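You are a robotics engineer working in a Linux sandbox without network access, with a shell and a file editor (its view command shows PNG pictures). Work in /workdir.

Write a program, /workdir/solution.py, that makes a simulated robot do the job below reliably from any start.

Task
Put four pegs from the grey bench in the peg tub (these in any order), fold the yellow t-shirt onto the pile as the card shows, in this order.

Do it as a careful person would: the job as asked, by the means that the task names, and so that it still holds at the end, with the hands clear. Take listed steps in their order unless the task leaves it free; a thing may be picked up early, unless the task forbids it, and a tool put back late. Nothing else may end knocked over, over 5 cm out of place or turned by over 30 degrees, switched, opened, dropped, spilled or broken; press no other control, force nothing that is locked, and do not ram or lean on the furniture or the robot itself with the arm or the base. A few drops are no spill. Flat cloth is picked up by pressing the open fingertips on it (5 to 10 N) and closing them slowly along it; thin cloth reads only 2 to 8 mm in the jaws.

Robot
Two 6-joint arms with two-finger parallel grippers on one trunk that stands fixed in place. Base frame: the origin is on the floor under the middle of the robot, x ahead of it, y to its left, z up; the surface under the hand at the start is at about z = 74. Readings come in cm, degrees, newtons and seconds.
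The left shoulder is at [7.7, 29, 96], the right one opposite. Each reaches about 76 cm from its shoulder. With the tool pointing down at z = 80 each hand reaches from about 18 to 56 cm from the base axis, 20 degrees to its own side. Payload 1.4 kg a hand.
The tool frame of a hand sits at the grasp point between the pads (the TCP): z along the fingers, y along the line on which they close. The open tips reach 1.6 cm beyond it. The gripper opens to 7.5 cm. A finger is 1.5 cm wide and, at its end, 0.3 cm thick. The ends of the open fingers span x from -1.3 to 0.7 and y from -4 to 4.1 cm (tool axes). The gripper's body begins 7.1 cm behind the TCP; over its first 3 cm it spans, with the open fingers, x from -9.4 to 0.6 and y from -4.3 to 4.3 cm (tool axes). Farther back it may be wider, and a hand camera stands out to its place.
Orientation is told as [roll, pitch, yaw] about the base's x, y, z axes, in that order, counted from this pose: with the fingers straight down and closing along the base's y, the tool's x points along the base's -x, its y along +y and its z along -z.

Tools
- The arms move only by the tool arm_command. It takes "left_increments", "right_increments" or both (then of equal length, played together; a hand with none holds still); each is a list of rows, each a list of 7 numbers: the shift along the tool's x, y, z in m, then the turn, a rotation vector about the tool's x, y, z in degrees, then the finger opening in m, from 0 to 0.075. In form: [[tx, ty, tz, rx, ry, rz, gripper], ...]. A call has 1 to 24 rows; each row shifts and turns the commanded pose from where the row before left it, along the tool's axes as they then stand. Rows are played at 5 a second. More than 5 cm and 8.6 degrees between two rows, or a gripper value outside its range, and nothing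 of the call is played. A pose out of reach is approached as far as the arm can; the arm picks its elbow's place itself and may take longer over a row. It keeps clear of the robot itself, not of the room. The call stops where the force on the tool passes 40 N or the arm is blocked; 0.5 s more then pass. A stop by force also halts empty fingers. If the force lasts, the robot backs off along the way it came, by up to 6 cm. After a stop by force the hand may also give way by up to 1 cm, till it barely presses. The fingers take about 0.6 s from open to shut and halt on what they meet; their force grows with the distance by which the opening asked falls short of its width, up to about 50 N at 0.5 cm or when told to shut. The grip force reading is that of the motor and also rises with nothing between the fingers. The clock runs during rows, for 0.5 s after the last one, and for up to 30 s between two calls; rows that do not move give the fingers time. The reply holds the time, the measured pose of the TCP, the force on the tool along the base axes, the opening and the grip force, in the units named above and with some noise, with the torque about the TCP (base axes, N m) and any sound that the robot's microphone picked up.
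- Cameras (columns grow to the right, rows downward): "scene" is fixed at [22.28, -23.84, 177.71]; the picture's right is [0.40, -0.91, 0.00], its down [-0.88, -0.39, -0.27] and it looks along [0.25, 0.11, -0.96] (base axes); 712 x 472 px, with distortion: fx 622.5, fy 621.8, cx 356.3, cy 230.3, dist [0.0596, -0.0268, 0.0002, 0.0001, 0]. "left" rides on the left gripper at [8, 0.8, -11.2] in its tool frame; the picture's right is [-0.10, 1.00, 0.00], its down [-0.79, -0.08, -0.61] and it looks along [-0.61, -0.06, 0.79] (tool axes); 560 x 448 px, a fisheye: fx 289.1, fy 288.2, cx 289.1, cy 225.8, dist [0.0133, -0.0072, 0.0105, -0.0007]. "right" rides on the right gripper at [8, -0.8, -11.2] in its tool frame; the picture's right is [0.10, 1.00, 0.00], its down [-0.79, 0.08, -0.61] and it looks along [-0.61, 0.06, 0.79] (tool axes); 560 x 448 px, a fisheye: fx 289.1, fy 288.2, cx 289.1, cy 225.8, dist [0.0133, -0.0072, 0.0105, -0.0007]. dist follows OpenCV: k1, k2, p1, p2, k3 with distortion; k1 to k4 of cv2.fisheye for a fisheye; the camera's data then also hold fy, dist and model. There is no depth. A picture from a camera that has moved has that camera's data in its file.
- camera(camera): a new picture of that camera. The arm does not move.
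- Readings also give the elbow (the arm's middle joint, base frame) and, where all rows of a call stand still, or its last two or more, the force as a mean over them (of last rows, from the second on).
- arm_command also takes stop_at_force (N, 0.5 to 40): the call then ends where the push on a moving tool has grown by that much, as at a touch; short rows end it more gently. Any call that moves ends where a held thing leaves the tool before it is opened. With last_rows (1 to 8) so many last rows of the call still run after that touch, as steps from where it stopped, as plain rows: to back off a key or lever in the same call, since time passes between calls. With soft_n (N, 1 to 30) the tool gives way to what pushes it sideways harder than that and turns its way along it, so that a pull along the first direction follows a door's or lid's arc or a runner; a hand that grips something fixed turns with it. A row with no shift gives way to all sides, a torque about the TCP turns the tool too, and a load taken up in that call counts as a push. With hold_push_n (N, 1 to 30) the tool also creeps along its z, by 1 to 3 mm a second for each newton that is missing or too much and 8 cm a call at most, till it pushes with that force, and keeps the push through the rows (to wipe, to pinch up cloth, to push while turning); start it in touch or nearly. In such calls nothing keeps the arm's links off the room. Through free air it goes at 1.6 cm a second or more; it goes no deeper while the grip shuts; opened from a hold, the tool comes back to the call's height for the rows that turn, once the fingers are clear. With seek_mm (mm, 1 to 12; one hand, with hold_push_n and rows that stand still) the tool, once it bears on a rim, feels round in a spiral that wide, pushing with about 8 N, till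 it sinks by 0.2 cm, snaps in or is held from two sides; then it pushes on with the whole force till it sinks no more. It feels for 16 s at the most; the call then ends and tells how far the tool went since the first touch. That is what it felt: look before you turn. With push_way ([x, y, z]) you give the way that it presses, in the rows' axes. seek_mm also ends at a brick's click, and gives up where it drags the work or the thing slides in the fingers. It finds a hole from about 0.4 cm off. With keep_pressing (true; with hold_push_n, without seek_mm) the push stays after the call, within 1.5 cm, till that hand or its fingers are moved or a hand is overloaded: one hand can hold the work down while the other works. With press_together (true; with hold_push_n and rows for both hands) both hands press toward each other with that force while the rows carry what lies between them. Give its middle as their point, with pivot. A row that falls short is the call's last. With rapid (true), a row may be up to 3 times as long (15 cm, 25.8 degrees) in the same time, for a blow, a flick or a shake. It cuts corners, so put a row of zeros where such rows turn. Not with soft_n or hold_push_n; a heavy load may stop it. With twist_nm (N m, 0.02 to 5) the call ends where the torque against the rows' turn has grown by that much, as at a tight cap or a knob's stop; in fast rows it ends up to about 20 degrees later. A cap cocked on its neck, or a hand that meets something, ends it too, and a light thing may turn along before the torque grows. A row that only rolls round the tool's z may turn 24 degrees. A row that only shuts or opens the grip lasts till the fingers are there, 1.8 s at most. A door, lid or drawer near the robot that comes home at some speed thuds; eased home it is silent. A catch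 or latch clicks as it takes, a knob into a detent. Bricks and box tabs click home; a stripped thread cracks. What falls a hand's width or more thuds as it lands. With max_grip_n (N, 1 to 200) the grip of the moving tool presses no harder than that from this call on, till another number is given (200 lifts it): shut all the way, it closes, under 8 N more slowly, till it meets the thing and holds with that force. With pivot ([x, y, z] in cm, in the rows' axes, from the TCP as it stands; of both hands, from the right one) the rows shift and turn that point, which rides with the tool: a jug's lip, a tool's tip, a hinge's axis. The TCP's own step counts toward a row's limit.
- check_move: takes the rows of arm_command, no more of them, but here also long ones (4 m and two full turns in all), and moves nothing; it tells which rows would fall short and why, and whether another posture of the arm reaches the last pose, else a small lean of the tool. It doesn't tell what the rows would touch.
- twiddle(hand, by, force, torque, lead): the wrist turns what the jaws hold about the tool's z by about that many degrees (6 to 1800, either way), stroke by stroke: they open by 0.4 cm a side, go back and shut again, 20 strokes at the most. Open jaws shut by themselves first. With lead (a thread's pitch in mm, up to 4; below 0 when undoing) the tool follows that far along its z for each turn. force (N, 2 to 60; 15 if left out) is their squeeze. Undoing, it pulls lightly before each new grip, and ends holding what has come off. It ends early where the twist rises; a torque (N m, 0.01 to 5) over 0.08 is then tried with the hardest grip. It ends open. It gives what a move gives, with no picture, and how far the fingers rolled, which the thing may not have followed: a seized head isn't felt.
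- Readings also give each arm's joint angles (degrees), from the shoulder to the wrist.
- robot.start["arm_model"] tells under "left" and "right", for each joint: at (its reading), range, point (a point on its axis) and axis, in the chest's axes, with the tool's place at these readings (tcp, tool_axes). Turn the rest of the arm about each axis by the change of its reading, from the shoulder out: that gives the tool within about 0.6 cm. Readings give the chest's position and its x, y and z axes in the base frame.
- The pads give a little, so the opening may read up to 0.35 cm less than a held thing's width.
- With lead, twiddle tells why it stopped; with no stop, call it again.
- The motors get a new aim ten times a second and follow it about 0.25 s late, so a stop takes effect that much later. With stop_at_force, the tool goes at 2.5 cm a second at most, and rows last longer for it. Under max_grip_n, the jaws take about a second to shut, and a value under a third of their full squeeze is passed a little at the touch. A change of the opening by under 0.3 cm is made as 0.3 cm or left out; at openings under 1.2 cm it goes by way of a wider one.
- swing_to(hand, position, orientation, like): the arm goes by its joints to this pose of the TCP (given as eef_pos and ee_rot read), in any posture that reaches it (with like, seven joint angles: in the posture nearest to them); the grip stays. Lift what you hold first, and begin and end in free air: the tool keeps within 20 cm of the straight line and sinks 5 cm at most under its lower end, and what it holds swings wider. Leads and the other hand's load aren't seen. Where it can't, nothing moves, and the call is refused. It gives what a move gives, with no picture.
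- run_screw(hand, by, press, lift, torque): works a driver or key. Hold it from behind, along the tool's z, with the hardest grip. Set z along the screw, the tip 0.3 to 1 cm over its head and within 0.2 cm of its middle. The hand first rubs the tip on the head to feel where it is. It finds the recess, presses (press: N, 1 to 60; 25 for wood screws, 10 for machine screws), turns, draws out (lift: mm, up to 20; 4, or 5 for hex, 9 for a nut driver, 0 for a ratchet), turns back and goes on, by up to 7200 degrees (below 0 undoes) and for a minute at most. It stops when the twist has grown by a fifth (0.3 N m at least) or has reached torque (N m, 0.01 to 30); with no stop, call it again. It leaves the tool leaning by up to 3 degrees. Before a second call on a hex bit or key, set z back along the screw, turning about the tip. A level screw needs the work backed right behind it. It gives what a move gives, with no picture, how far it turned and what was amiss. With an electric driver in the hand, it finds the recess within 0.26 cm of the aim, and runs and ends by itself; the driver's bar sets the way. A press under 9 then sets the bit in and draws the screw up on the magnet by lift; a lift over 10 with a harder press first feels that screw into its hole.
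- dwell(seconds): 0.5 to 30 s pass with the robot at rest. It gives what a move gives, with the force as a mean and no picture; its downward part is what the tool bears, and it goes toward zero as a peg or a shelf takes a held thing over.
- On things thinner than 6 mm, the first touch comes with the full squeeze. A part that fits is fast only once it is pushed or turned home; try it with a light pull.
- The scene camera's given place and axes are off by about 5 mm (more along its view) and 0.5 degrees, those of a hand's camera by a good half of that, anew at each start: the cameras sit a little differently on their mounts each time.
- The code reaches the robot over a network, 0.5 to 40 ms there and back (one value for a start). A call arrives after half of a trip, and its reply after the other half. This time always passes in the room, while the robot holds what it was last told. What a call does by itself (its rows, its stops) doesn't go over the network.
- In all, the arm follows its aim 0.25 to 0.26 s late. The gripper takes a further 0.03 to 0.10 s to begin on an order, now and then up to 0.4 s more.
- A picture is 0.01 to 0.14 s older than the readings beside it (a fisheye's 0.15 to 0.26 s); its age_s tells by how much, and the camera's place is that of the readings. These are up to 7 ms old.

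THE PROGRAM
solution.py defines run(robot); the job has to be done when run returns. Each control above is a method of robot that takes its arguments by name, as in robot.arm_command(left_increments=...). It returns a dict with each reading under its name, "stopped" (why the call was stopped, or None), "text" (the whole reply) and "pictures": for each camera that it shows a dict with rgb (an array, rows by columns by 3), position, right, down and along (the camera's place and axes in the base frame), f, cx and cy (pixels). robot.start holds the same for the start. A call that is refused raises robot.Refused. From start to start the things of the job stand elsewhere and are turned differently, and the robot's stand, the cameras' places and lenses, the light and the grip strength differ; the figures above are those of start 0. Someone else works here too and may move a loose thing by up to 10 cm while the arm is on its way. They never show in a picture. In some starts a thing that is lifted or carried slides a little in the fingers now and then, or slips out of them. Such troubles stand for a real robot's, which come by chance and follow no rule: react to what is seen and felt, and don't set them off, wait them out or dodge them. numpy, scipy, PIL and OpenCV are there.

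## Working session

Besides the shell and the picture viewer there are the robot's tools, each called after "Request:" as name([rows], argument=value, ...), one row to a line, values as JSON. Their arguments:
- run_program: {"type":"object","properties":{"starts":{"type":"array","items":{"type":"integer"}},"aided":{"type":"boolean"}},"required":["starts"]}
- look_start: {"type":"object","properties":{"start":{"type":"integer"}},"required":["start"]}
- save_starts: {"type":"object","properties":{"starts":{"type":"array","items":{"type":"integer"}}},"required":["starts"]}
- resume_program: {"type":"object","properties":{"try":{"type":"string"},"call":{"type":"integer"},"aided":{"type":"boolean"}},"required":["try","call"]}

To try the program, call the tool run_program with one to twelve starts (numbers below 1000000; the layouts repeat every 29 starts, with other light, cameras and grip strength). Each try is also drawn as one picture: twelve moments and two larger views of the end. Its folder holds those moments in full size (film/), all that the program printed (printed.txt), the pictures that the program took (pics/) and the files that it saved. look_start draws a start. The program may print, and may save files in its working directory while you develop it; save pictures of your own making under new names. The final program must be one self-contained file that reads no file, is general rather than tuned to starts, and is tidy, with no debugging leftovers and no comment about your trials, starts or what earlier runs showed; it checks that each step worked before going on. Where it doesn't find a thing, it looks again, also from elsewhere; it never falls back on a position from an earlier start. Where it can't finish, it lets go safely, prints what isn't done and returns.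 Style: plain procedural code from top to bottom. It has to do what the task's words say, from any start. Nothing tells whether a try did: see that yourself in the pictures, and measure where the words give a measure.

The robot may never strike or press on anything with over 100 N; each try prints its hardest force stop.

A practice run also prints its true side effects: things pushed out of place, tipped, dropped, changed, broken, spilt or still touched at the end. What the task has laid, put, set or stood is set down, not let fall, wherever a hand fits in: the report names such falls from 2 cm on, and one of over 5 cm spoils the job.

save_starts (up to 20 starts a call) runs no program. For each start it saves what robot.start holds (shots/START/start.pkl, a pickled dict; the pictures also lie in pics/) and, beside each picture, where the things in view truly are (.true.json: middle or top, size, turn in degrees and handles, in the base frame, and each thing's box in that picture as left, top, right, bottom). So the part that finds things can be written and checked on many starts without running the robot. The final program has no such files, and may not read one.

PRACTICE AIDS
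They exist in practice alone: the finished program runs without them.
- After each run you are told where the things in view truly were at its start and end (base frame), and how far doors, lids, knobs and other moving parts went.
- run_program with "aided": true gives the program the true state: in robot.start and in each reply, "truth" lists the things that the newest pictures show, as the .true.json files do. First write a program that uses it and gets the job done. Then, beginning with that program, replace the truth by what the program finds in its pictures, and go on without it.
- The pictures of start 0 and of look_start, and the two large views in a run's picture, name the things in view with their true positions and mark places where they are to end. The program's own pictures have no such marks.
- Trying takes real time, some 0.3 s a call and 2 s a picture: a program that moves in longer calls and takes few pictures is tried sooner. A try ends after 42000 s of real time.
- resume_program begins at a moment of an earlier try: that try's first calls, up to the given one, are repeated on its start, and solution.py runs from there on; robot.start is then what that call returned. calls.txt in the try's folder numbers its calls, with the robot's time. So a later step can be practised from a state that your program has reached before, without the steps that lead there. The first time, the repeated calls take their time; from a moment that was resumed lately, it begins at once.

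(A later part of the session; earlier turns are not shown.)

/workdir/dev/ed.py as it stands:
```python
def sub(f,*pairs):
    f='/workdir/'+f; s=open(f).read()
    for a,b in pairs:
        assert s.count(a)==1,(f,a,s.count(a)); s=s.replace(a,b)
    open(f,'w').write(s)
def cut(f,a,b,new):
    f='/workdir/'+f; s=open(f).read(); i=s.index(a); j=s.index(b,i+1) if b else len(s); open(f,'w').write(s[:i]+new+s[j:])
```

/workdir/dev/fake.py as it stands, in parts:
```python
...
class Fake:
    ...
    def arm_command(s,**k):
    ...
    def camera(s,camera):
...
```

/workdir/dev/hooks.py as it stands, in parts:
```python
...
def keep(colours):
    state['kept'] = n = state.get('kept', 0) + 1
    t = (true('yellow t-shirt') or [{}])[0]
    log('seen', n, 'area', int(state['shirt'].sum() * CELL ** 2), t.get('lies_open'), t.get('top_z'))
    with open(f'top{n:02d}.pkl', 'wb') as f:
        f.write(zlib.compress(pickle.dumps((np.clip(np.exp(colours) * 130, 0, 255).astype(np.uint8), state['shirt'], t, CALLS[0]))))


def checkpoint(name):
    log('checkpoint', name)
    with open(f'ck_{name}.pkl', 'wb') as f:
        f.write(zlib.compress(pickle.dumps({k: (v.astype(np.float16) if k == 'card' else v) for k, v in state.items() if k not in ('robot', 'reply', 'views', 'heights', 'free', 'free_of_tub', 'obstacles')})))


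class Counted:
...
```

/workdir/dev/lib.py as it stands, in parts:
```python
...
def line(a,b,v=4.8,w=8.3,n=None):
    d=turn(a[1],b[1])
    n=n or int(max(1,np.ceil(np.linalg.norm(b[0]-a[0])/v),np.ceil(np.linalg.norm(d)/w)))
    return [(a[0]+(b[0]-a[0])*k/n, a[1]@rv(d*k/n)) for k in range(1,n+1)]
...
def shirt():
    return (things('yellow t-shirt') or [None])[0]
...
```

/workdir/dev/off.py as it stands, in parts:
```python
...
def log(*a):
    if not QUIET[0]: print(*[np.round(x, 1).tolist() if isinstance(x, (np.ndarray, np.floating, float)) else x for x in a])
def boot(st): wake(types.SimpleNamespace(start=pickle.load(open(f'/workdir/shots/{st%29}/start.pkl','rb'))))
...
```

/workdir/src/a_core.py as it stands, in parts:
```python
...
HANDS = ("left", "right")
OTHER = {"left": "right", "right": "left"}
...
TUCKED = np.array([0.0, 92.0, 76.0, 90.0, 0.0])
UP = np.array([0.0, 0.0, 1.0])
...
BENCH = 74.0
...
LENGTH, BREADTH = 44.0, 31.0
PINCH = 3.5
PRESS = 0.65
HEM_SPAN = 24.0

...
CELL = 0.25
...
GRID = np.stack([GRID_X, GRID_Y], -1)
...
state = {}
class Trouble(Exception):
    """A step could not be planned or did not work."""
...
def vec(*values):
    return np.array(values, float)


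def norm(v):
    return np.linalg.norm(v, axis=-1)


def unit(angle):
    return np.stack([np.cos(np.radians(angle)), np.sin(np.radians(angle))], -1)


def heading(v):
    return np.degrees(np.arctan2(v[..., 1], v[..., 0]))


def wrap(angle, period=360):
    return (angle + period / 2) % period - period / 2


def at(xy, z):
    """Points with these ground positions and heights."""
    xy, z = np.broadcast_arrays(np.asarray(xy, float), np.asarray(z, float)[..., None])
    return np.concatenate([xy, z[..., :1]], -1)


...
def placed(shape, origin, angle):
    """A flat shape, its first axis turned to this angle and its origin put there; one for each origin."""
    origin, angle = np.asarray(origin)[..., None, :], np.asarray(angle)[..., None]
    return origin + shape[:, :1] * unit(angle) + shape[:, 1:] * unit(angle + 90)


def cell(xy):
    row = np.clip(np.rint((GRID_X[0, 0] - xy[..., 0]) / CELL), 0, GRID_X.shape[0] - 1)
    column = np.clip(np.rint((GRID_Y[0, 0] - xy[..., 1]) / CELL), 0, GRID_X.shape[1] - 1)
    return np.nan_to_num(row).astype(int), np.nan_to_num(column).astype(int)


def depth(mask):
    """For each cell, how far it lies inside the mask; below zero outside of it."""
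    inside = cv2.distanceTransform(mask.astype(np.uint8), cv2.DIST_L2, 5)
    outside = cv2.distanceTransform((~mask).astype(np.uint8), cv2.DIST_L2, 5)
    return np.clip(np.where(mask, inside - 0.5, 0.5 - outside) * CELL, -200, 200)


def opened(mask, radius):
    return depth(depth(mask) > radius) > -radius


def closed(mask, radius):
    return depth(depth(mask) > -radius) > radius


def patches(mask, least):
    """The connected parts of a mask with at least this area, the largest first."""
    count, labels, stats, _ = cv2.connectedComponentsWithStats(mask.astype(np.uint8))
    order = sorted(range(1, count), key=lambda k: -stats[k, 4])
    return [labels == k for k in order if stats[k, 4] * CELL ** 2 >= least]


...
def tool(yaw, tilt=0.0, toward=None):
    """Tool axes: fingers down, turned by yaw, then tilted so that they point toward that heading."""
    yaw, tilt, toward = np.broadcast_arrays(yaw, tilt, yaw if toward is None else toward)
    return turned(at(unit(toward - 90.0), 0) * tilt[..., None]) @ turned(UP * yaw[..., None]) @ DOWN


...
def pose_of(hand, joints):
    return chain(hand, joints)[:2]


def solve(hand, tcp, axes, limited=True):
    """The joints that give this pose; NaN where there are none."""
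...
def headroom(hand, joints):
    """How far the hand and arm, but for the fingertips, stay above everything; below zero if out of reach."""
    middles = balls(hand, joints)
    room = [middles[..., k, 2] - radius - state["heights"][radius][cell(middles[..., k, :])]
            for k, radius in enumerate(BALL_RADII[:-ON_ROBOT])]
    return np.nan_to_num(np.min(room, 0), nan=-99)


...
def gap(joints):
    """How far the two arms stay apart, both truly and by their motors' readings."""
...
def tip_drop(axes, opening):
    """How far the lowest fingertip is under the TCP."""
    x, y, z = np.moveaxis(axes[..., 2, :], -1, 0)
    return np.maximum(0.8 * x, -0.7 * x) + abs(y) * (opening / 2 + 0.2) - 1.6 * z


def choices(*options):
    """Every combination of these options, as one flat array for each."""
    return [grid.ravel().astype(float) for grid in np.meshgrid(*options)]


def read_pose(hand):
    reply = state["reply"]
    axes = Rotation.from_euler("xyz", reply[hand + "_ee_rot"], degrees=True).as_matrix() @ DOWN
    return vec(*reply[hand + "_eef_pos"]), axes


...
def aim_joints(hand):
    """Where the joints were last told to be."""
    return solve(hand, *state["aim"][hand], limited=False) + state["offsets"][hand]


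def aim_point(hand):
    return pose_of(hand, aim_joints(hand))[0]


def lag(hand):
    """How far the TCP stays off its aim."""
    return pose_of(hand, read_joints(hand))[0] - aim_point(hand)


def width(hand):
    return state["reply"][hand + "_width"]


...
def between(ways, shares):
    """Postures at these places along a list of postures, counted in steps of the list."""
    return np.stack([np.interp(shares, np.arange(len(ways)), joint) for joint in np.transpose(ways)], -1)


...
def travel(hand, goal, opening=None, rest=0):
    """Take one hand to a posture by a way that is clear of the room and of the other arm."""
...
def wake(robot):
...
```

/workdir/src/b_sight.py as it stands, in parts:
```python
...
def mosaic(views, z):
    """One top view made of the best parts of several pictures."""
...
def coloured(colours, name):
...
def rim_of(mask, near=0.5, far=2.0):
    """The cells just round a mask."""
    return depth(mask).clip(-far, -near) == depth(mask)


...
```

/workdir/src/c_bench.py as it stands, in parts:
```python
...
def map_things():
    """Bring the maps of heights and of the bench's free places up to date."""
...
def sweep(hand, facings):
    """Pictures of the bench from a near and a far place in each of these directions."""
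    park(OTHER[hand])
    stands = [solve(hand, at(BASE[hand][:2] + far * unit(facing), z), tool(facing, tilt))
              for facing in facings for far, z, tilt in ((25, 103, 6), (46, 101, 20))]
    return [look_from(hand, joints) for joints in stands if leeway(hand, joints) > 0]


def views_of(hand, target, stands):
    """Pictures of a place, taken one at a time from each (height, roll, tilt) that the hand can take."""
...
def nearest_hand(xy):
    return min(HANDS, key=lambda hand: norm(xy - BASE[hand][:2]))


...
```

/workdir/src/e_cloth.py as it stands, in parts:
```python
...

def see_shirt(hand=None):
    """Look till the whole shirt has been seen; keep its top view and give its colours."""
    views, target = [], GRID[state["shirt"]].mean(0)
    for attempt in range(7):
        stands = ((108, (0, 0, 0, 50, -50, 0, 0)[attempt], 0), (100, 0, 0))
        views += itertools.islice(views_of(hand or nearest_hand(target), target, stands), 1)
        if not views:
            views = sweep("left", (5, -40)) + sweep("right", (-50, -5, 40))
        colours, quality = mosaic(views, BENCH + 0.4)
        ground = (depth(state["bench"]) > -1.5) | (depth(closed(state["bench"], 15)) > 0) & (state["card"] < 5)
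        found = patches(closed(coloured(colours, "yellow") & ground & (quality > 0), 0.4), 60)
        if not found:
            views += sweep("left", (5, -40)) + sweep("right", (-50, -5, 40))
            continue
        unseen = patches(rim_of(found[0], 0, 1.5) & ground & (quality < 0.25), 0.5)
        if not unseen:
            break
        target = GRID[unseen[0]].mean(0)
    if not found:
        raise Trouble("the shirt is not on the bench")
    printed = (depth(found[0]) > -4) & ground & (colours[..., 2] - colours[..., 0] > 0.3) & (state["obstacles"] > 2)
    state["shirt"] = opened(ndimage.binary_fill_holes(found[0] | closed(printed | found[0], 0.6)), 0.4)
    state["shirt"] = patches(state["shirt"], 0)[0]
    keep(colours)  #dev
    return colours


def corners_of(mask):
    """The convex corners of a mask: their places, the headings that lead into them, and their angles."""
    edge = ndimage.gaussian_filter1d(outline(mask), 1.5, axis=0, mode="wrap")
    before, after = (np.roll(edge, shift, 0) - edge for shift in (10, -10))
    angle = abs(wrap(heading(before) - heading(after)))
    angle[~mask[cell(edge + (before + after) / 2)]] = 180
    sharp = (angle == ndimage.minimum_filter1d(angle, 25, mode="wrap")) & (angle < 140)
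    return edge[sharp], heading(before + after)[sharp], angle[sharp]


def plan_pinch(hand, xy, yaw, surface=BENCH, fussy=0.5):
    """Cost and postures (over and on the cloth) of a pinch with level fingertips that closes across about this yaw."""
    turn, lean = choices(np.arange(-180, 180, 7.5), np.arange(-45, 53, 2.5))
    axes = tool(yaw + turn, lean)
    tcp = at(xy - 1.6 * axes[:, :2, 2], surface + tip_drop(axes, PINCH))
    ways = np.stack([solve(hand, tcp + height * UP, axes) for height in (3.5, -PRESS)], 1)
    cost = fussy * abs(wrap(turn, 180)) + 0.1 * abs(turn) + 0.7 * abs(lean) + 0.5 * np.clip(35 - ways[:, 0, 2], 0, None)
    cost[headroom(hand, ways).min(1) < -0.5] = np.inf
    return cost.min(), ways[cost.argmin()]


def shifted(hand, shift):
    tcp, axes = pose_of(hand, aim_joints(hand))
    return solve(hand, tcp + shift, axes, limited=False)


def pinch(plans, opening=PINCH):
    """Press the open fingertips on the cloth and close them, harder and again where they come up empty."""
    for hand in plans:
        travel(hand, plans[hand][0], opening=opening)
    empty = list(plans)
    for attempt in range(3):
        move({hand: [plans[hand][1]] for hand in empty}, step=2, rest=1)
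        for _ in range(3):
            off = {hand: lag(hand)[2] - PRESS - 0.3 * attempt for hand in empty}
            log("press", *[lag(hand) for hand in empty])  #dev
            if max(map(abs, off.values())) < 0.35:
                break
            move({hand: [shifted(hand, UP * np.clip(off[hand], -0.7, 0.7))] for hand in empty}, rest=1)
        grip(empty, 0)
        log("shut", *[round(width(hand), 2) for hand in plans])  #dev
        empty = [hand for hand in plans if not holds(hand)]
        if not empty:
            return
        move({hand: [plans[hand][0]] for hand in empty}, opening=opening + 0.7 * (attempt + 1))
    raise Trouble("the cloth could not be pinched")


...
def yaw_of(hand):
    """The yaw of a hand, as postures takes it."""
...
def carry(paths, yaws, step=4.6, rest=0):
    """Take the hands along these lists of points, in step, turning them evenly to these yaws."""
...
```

```bash
cd /workdir; python3 - <<'E'
import sys; sys.path.insert(0,'dev')
from ed import *
cut('src/e_cloth.py','def see_shirt','def corners_of','''def see_shirt(z=BENCH + 0.4):
    """Look till the whole shirt has been seen; keep its top view and give its colours."""
    views, targets = [], [GRID[state["shirt"]].mean(0)]
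    ground = (depth(state["bench"]) > -1.5) | (depth(closed(state["bench"], 15)) > 0) & (state["card"] < 5)
    for attempt in range(5):
        stands = ((110, 0, 0), (102, 0, 0), (102, 50, 0), (102, -50, 0))
        views += itertools.islice(views_of(nearest_hand(targets[-1]), targets[-1], stands), 1)
        found = []
        if views:
            colours, quality = mosaic(views, z)
            found = patches(closed(coloured(colours, "yellow") & ground & (quality > 0), 0.4), 60)
        if not found:
            views += sweep("left", (5, -40)) + sweep("right", (-50, -5, 40))
            continue
        unseen = [GRID[patch].mean(0) for patch in patches(rim_of(found[0], 0, 1.5) & ground & (quality < 0.22), 0.5)]
        unseen = [place for place in unseen if norm(place - targets).min() > 4]
        if not unseen:
            break
        targets.append(unseen[0])
    if not found:
        raise Trouble("the shirt is not on the bench")
    printed = (depth(found[0]) > -4) & ground & (colours[..., 2] - colours[..., 0] > 0.3) & (state["obstacles"] > 2)
    state["shirt"] = opened(ndimage.binary_fill_holes(found[0] | closed(printed | found[0], 0.6)), 0.4)
    state["shirt"] = patches(state["shirt"], 0)[0]
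    keep(colours)  #dev
    return colours


''')
cut('src/e_cloth.py','def plan_pinch(','def shifted','''def pinch_options(hand, spot, yaw, fussy, surface, like):
    """Costs and postures (over and on the cloth) of the pinches with level fingertips at a spot, the cheapest first.

    They close across about this yaw, or are turned about like the given posture.
    """
    turn, lean = choices(np.arange(-180, 180, 10), np.arange(-45, 53, 3))
    axes = tool(yaw + turn, lean)
    tcp = at(spot - 1.6 * axes[:, :2, 2], surface + tip_drop(axes, PINCH))
    ways = np.stack([solve(hand, tcp + height * UP, axes) for height in (3.5, -PRESS)], 1)
    cost = 0.05 * abs(ways[:, 1, 5]) + 0.5 * abs(lean) + 0.5 * np.clip(35 - ways[:, 0, 2], 0, None)
    if like is None:
        cost += fussy * abs(wrap(turn, 180))
    else:
        cost += 1.5 * abs(wrap(yaw + turn - heading(pose_of(hand, like)[1][:, 1]) + 90))
    able = np.flatnonzero(headroom(hand, ways).min(1) > -0.5)
    order = able[np.argsort(cost[able])]
    return cost[order], ways[order]


def plan_pinches(spots, yaws, fussy=0.3, surface=BENCH, like=None):
    """Postures of the best pinches for these hands at their spots; None if there are none."""
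    options = {hand: pinch_options(hand, spots[hand], yaws[hand], fussy, surface, like and like[hand][1])
               for hand in spots}
    if not all(len(costs) for costs, _ in options.values()):
        return None
    if len(spots) == 1:
        return {hand: ways[0] for hand, (_, ways) in options.items()}
    costs = options["left"][0][:, None] + options["right"][0]
    order = np.argsort(costs, None)[:12000]
    for some in np.array_split(order, len(order) // 600 + 1):
        ways = {hand: options[hand][1][k] for hand, k in zip(HANDS, np.unravel_index(some, costs.shape))}
        apart = gap(ways).min(1) > 3
        if apart.any():
            return {hand: ways[hand][apart.argmax()] for hand in HANDS}


''')
sub('src/e_cloth.py',("    for hand in plans:\n        travel(hand, plans[hand][0], opening=opening)","    for hand in sorted(plans, key=lambda hand: abs(aim_point(hand)[1])):\n        travel(hand, plans[hand][0], opening=opening)"))
E
cat > src/f_fold.py <<'E'
# ---------------------------------------------------------------- folding

def edges(hem, collar, stations):
    """How far the shirt reaches to either side of its middle line, at these distances from its hem."""
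    across = np.arange(-30, 30, CELL)
    inside = state["shirt"][cell(placed(np.stack(choices(stations, across), 1), hem, collar))].reshape(len(across), -1)
    return np.stack([across[inside.argmax(0)], across[::-1][inside[::-1].argmax(0)]]) * inside.any(0)


def ends(hem, collar, places):
    """Where the shirt begins and ends along its length, at these distances from its middle line."""
    return edges(hem + 20 * unit(collar), collar + 90, places)[::-1] * -1 + 20


def middle_line(hem, collar):
    """The middle of the hem and the heading of the collar, measured from the sides of the spread shirt."""
    stations = np.arange(8, 24.0)
    for _ in range(2):
        slope, offset = np.polyfit(stations, edges(hem, collar, stations).mean(0), 1)
        hem, collar = hem + offset * unit(collar + 90), collar + np.degrees(np.arctan(slope))
    return hem + np.median(ends(hem, collar, np.arange(-9, 10.0))[0]) * unit(collar), collar


def fold_over(spots, goals, yaw, height, surface):
    """Pinch the cloth at these spots, and take it over in an arc this high to these goals."""
    yaws = dict.fromkeys(spots, yaw)
    plans = plan_pinches(spots, yaws)
    landings = plans and plan_pinches(goals, yaws, surface=surface + PRESS, like=plans)
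    if not landings:
        raise Trouble("a fold is out of reach")
    shares, ways = np.linspace(0, 1, 13)[1:], {}
    for hand in spots:
        both = np.array([plans[hand][1], landings[hand][1]])
        first, last = pose_of(hand, both)[0]
        arc = first + (last - first) * (1 - np.cos(np.pi * shares))[:, None] / 2
        arc[:, 2] += (height[hand] + PRESS) * np.sin(np.pi * shares) ** 1.3
        ways[hand] = solve(hand, arc, pose_of(hand, between(both, shares))[1])
    both = {hand: ways.get(hand, aim_joints(hand)) for hand in HANDS}
    log("fold", gap(both).min(), *[plans[h][1] for h in spots], *[landings[h][1] for h in spots])  #dev
    if np.isnan(list(ways.values())).any() or len(spots) == 2 and gap(ways).min() < 1:
        raise Trouble("a fold is out of reach")
    pinch(plans)
    move(ways, step=3, rest=1)
    log("landed", *[lag(h) for h in spots], *[width(h) for h in spots])  #dev
    release(spots)


def fold_side(hem, collar, side):
    """Fold one side and its sleeve in."""
    stations = vec(3.5, 34)
    outer = np.array([abs(edges(hem, collar, station + vec(-1, 0, 1))[int(side > 0)]).mean() for station in stations])
    spots = placed(np.stack([stations, side * (outer - 1.6)], 1), hem, collar)
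    goals = placed(np.stack([stations, side * (2 * FOLD_LINE - outer + 1.6 + SLACK)], 1), hem, collar)
    far = "left" if (spots[0] - hem)[1] > 0 else "right"
    hands = far, OTHER[far]
    log("side", side, outer, spots, goals)  #dev
    fold_over(dict(zip(hands, spots)), dict(zip(hands, goals)), collar,
              dict(zip(hands, 0.8 * (outer - 1.6 - FOLD_LINE))), BENCH + 0.4)


def fold_hem(hem, collar):
    """Fold the hem up to the collar."""
    sides = edges(hem, collar, np.arange(2, 6.0)).mean(1) + (1, -1)
    spots = placed(np.stack([vec(2, 2), sides], 1), hem, collar)
    goals = spots + (LENGTH - 5.5 - SLACK) * unit(collar)
    log("hem fold", sides, spots, goals)  #dev
    fold_over(dict(zip(HANDS, spots)), dict(zip(HANDS, goals)), collar, dict.fromkeys(HANDS, 14), BENCH + 0.9)


def put_on_pile(fold, collar):
    """Hang the folded shirt from the middle of its fold and lay it on the pile, which turns it over."""
    hand = "right"
    middle, angle, length = state["pile"][:2], state["pile"][2], state["pile"][3]
    park(OTHER[hand])
    spot = fold + 1.5 * unit(collar)
    costs, ways = pinch_options(hand, spot, collar + 90, 1.0, BENCH + 0.3, None)
    yaws = heading(pose_of(hand, ways[:, 1])[1][:, :2, 1]) - 90
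    way = ways[(costs + 99 * (ways[:, 1, 5] * np.sign(ROLL_SIDE) < 0)).argmin()]
    pinch({hand: way}, 4.5)
    twist = wrap(yaw_of(hand) - collar + 180)
    log("packet", way[1], twist)  #dev
    lift = at(spot + vec(2, 5, 9, 12, 13)[:, None] * unit(collar), BENCH + vec(6, 12, 18, 24, 30))
    carry({hand: lift}, {hand: yaw_of(hand)}, step=3)
    top = state["pile_top"]
    lay = at(middle + np.linspace(length / 2 + 3, 1.5 - length / 2, 7)[:, None] * unit(angle),
             top + np.linspace(19, 2.6, 7))
    carry({hand: np.linspace(lift[-1], lay[0] + 7 * UP, 9)[1:]}, {hand: angle + twist}, step=3.5, rest=2)
    keep_views()  #dev
    carry({hand: lay}, {hand: angle + twist}, step=2.5, rest=1)
    log("laid", lag(hand), aim_joints(hand))  #dev
    release([hand], 4.5)


E
sed -i 's/^HEM_SPAN = 24.0/HEM_SPAN = 24.0\nFOLD_LINE = 9.0\nSLACK = 1.5\nROLL_SIDE = 1/' src/a_core.py
cat > dev/hooks2.py <<'E'


def restore(robot, path):
    wake(Counted(robot))
    saved = pickle.loads(zlib.decompress(open(path, 'rb').read()))
    state.update({k: v for k, v in saved.items() if k not in ('aim', 'opening', 'kept', 'truth')}); state['card'] = state['card'].astype(float); state['heap'] = 0
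    map_things()
    row = lambda h: [[0, 0, -0.01, 0, 0, 0, round(state['opening'][h] / 100, 4) * (width(h) > 1.2)]] * 2
    state['reply'] = state['robot'].arm_command(left_increments=row('left'), right_increments=row('right'), stop_at_force=0.5)
    log('resync', state['reply']['stopped'])
    state['aim'] = {hand: read_pose(hand) for hand in HANDS}
    state['opening'] = {h: min(width(h), 7.5) * (width(h) > 1.2) for h in HANDS}
    log('lag', lag('left'), lag('right'))


def keep_views():
    state['robot'].camera(camera='scene')
    state['robot'].camera(camera='right')
E
cat > dev/y1.py <<'E'


def run(robot):
    restore(robot, '/workdir/runs/016_start12/ck_pegs.pkl')
    try:
        state["shirt"] = norm(GRID - (45, 8)) < 5
        see_shirt()
        hem, collar = middle_line(vec(66, 8), 180); log('line', hem, collar)
        for side in (1, -1):
            fold_side(hem, collar, side)
            see_shirt(); log('edges', edges(hem, collar, np.arange(2, 40, 6.)))
            checkpoint(f'side{side}')
        fold_hem(hem, collar)
        see_shirt(BENCH + 1); log('edges', edges(hem, collar, np.arange(22, 44, 3.)), ends(hem, collar, np.arange(-8, 9, 4.)))
        checkpoint('hem')
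        put_on_pile(hem + ends(hem, collar, np.arange(-4, 5.))[0].mean() * unit(collar), collar)
        state["shirt"] = norm(GRID - state["pile"][:2]) < 5
        see_shirt(state["pile_top"] + 1)
    except Exception:
        log(traceback.format_exc())
    pickle.dump(state.get("views"), open("views.pkl", "wb"))
E
cat > dev/t21.py <<'E'
from off import *
import zlib
boot(12); state.update(pickle.loads(zlib.decompress(open('runs/016_start12/ck_pegs.pkl','rb').read()))); state['card']=state['card'].astype(float); state['heap']=0; map_things()
state['shirt']=pickle.loads(zlib.decompress(open('runs/016_start12/top08.pkl','rb').read()))[1]
hem,collar=middle_line(vec(66,8),180); print(hem,collar,edges(hem,collar,np.arange(2,44,4.)),ends(hem,collar,np.arange(-12,13,4.)),state['pile'])
def pinch(plans,opening=0):
    for h in plans: state['aim'][h]=pose_of(h,plans[h][1]-state['offsets'][h])
def move(*legs,**k):
    for h,w in legs[-1].items(): state['aim'][h]=pose_of(h,w[-1]-state['offsets'][h]); print('  move',h,np.round(w[0]),np.round(w[-1]),abs(np.diff(w,axis=0)).max().round() if len(w)>1 else '')
def release(*a): pass
def keep_views(): pass
def holds(h): return 1
def park(h): state['aim'][h]=pose_of(h,np.r_[60,TUCKED])
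fold_side(hem,collar,1); fold_side(hem,collar,-1)
al,ac=[(GRID-hem)@unit(collar+t) for t in (0,90)]; state['shirt']=(al>0)&(al<43)&(abs(ac)<9)
fold_hem(hem,collar)
for ROLL_SIDE in (1,-1): put_on_pile(hem+21.5*unit(collar),collar)
E
python3 dev/t21.py; sed -n '727,731p' runs/016_start12/calls.txt
```

```text
[66.25095724  9.26721743] 177.4221240293043 [[-13.75 -14.   -14.5  -14.5  -15.   -15.   -17.25 -16.   -16.25 -11.25
   -0.  ]
 [ 13.75  14.25  14.5   14.75  14.75  15.    16.25  19.5   19.    14.
    0.  ]] [[-0.5   0.25  0.25  0.    0.    0.   -0.75]
 [37.5  39.75 41.5  41.   40.75 41.   39.  ]] [ 57.75       -56.66763306  -2.20259857  20.73485565  17.19644928]
side 1 [14.0, 19.0] [[62.2, -3.0], [31.5, -6.6]] [[62.4, 2.3], [32.2, 8.7]]
fold 2.2 [25.4, 65.2, 65.0, 7.8, 88.7, -1.5] [-68.6, 48.1, 98.6, 27.9, 69.7, 105.0] [30.1, 76.1, 38.6, 26.3, 91.7, 2.1] [-47.4, 28.9, 124.9, 24.9, 87.3, 115.2]
727 851.5 s arm_command
728 851.5 s camera
729 852.5 s dwell
730 856.6 s arm_command
731 859.9 s arm_commandTraceback (most recent call last):
  File "/workdir/dev/t21.py", line 14, in <module>
    fold_side(hem,collar,1); fold_side(hem,collar,-1)
    ~~~~~~~~~^^^^^^^^^^^^^^
  File "/workdir/src/f_fold.py", line 57, in fold_side
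    fold_over(dict(zip(hands, spots)), dict(zip(hands, goals)), collar,
    ~~~~~~~~~^^^^^^^^^^^^^^^^^^^^^^^^^^^^^^^^^^^^^^^^^^^^^^^^^^^^^^^^^^
              dict(zip(hands, 0.8 * (outer - 1.6 - FOLD_LINE))), BENCH + 0.4)
              ^^^^^^^^^^^^^^^^^^^^^^^^^^^^^^^^^^^^^^^^^^^^^^^^^^^^^^^^^^^^^^^
  File "/workdir/src/f_fold.py", line 42, in fold_over
    pinch(plans)
    ~~~~~^^^^^^^
  File "/workdir/src/e_cloth.py", line 85, in pinch
    travel(hand, plans[hand][0], opening=opening)
    ~~~~~~^^^^^^^^^^^^^^^^^^^^^^^^^^^^^^^^^^^^^^^
  File "/workdir/src/a_core.py", line 367, in travel
    move(*(legs or [{hand: [goal]}]), opening=opening, rest=rest)
    ~~~~^^^^^^^^^^^^^^^^^^^^^^^^^^^^^^^^^^^^^^^^^^^^^^^^^^^^^^^^^
  File "/workdir/src/a_core.py", line 323, in move
    state["reply"] = state["robot"].arm_command(
                     ^^^^^^^^^^^^^^^^^^^^^^^^^^
AttributeError: 'types.SimpleNamespace' object has no attribute 'arm_command'
```

```bash
cd /workdir && ls && wc -l src/*.py dev/*.py
```

```text
dev
pics
runs
shots
solution.py
src
start0
tmp
   399 src/a_core.py
   241 src/b_sight.py
   116 src/c_bench.py
   183 src/d_pegs.py
   438 src/e_cloth.py
    93 src/f_fold.py
    20 dev/an10.py
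    16 dev/an10b.py
    30 dev/c5.py
    35 dev/cal1.py
    43 dev/cal2.py
    32 dev/cal3.py
    62 dev/cal4.py
    13 dev/cl.py
    11 dev/e1.py
    13 dev/e2.py
    59 dev/e3.py
    27 dev/e4.py
     7 dev/ed.py
    79 dev/fake.py
    18 dev/g1.py
     8 dev/g2.py
    28 dev/g3.py
    28 dev/g4.py
    19 dev/g5.py
    39 dev/hooks.py
    18 dev/hooks2.py
    26 dev/k1.py
    16 dev/lay.py
   115 dev/lib.py
   123 dev/lib2.py
    43 dev/off.py
     1 dev/s0.py
     1 dev/s1.py
    16 dev/sheet.py
     7 dev/sheet2.py
    13 dev/t1.py
    20 dev/t10.py
    10 dev/t11.py
    12 dev/t12.py
    14 dev/t13.py
    12 dev/t14.py
    14 dev/t15.py
    12 dev/t16.py
    21 dev/t17.py
    20 dev/t18.py
     8 dev/t19.py
    20 dev/t2.py
     8 dev/t20.py
    17 dev/t21.py
    34 dev/t3.py
    34 dev/t4.py
    13 dev/t5.py
    14 dev/t6.py
    16 dev/t7.py
    18 dev/t8.py
    14 dev/t9.py
    12 dev/tk.py
    13 dev/tops.py
    40 dev/util.py
    10 dev/v1.py
    40 dev/x1.py
    23 dev/x2.py
    23 dev/x3.py
     4 dev/x4.py
    28 dev/x5.py
    21 dev/y1.py
  2981 total
```

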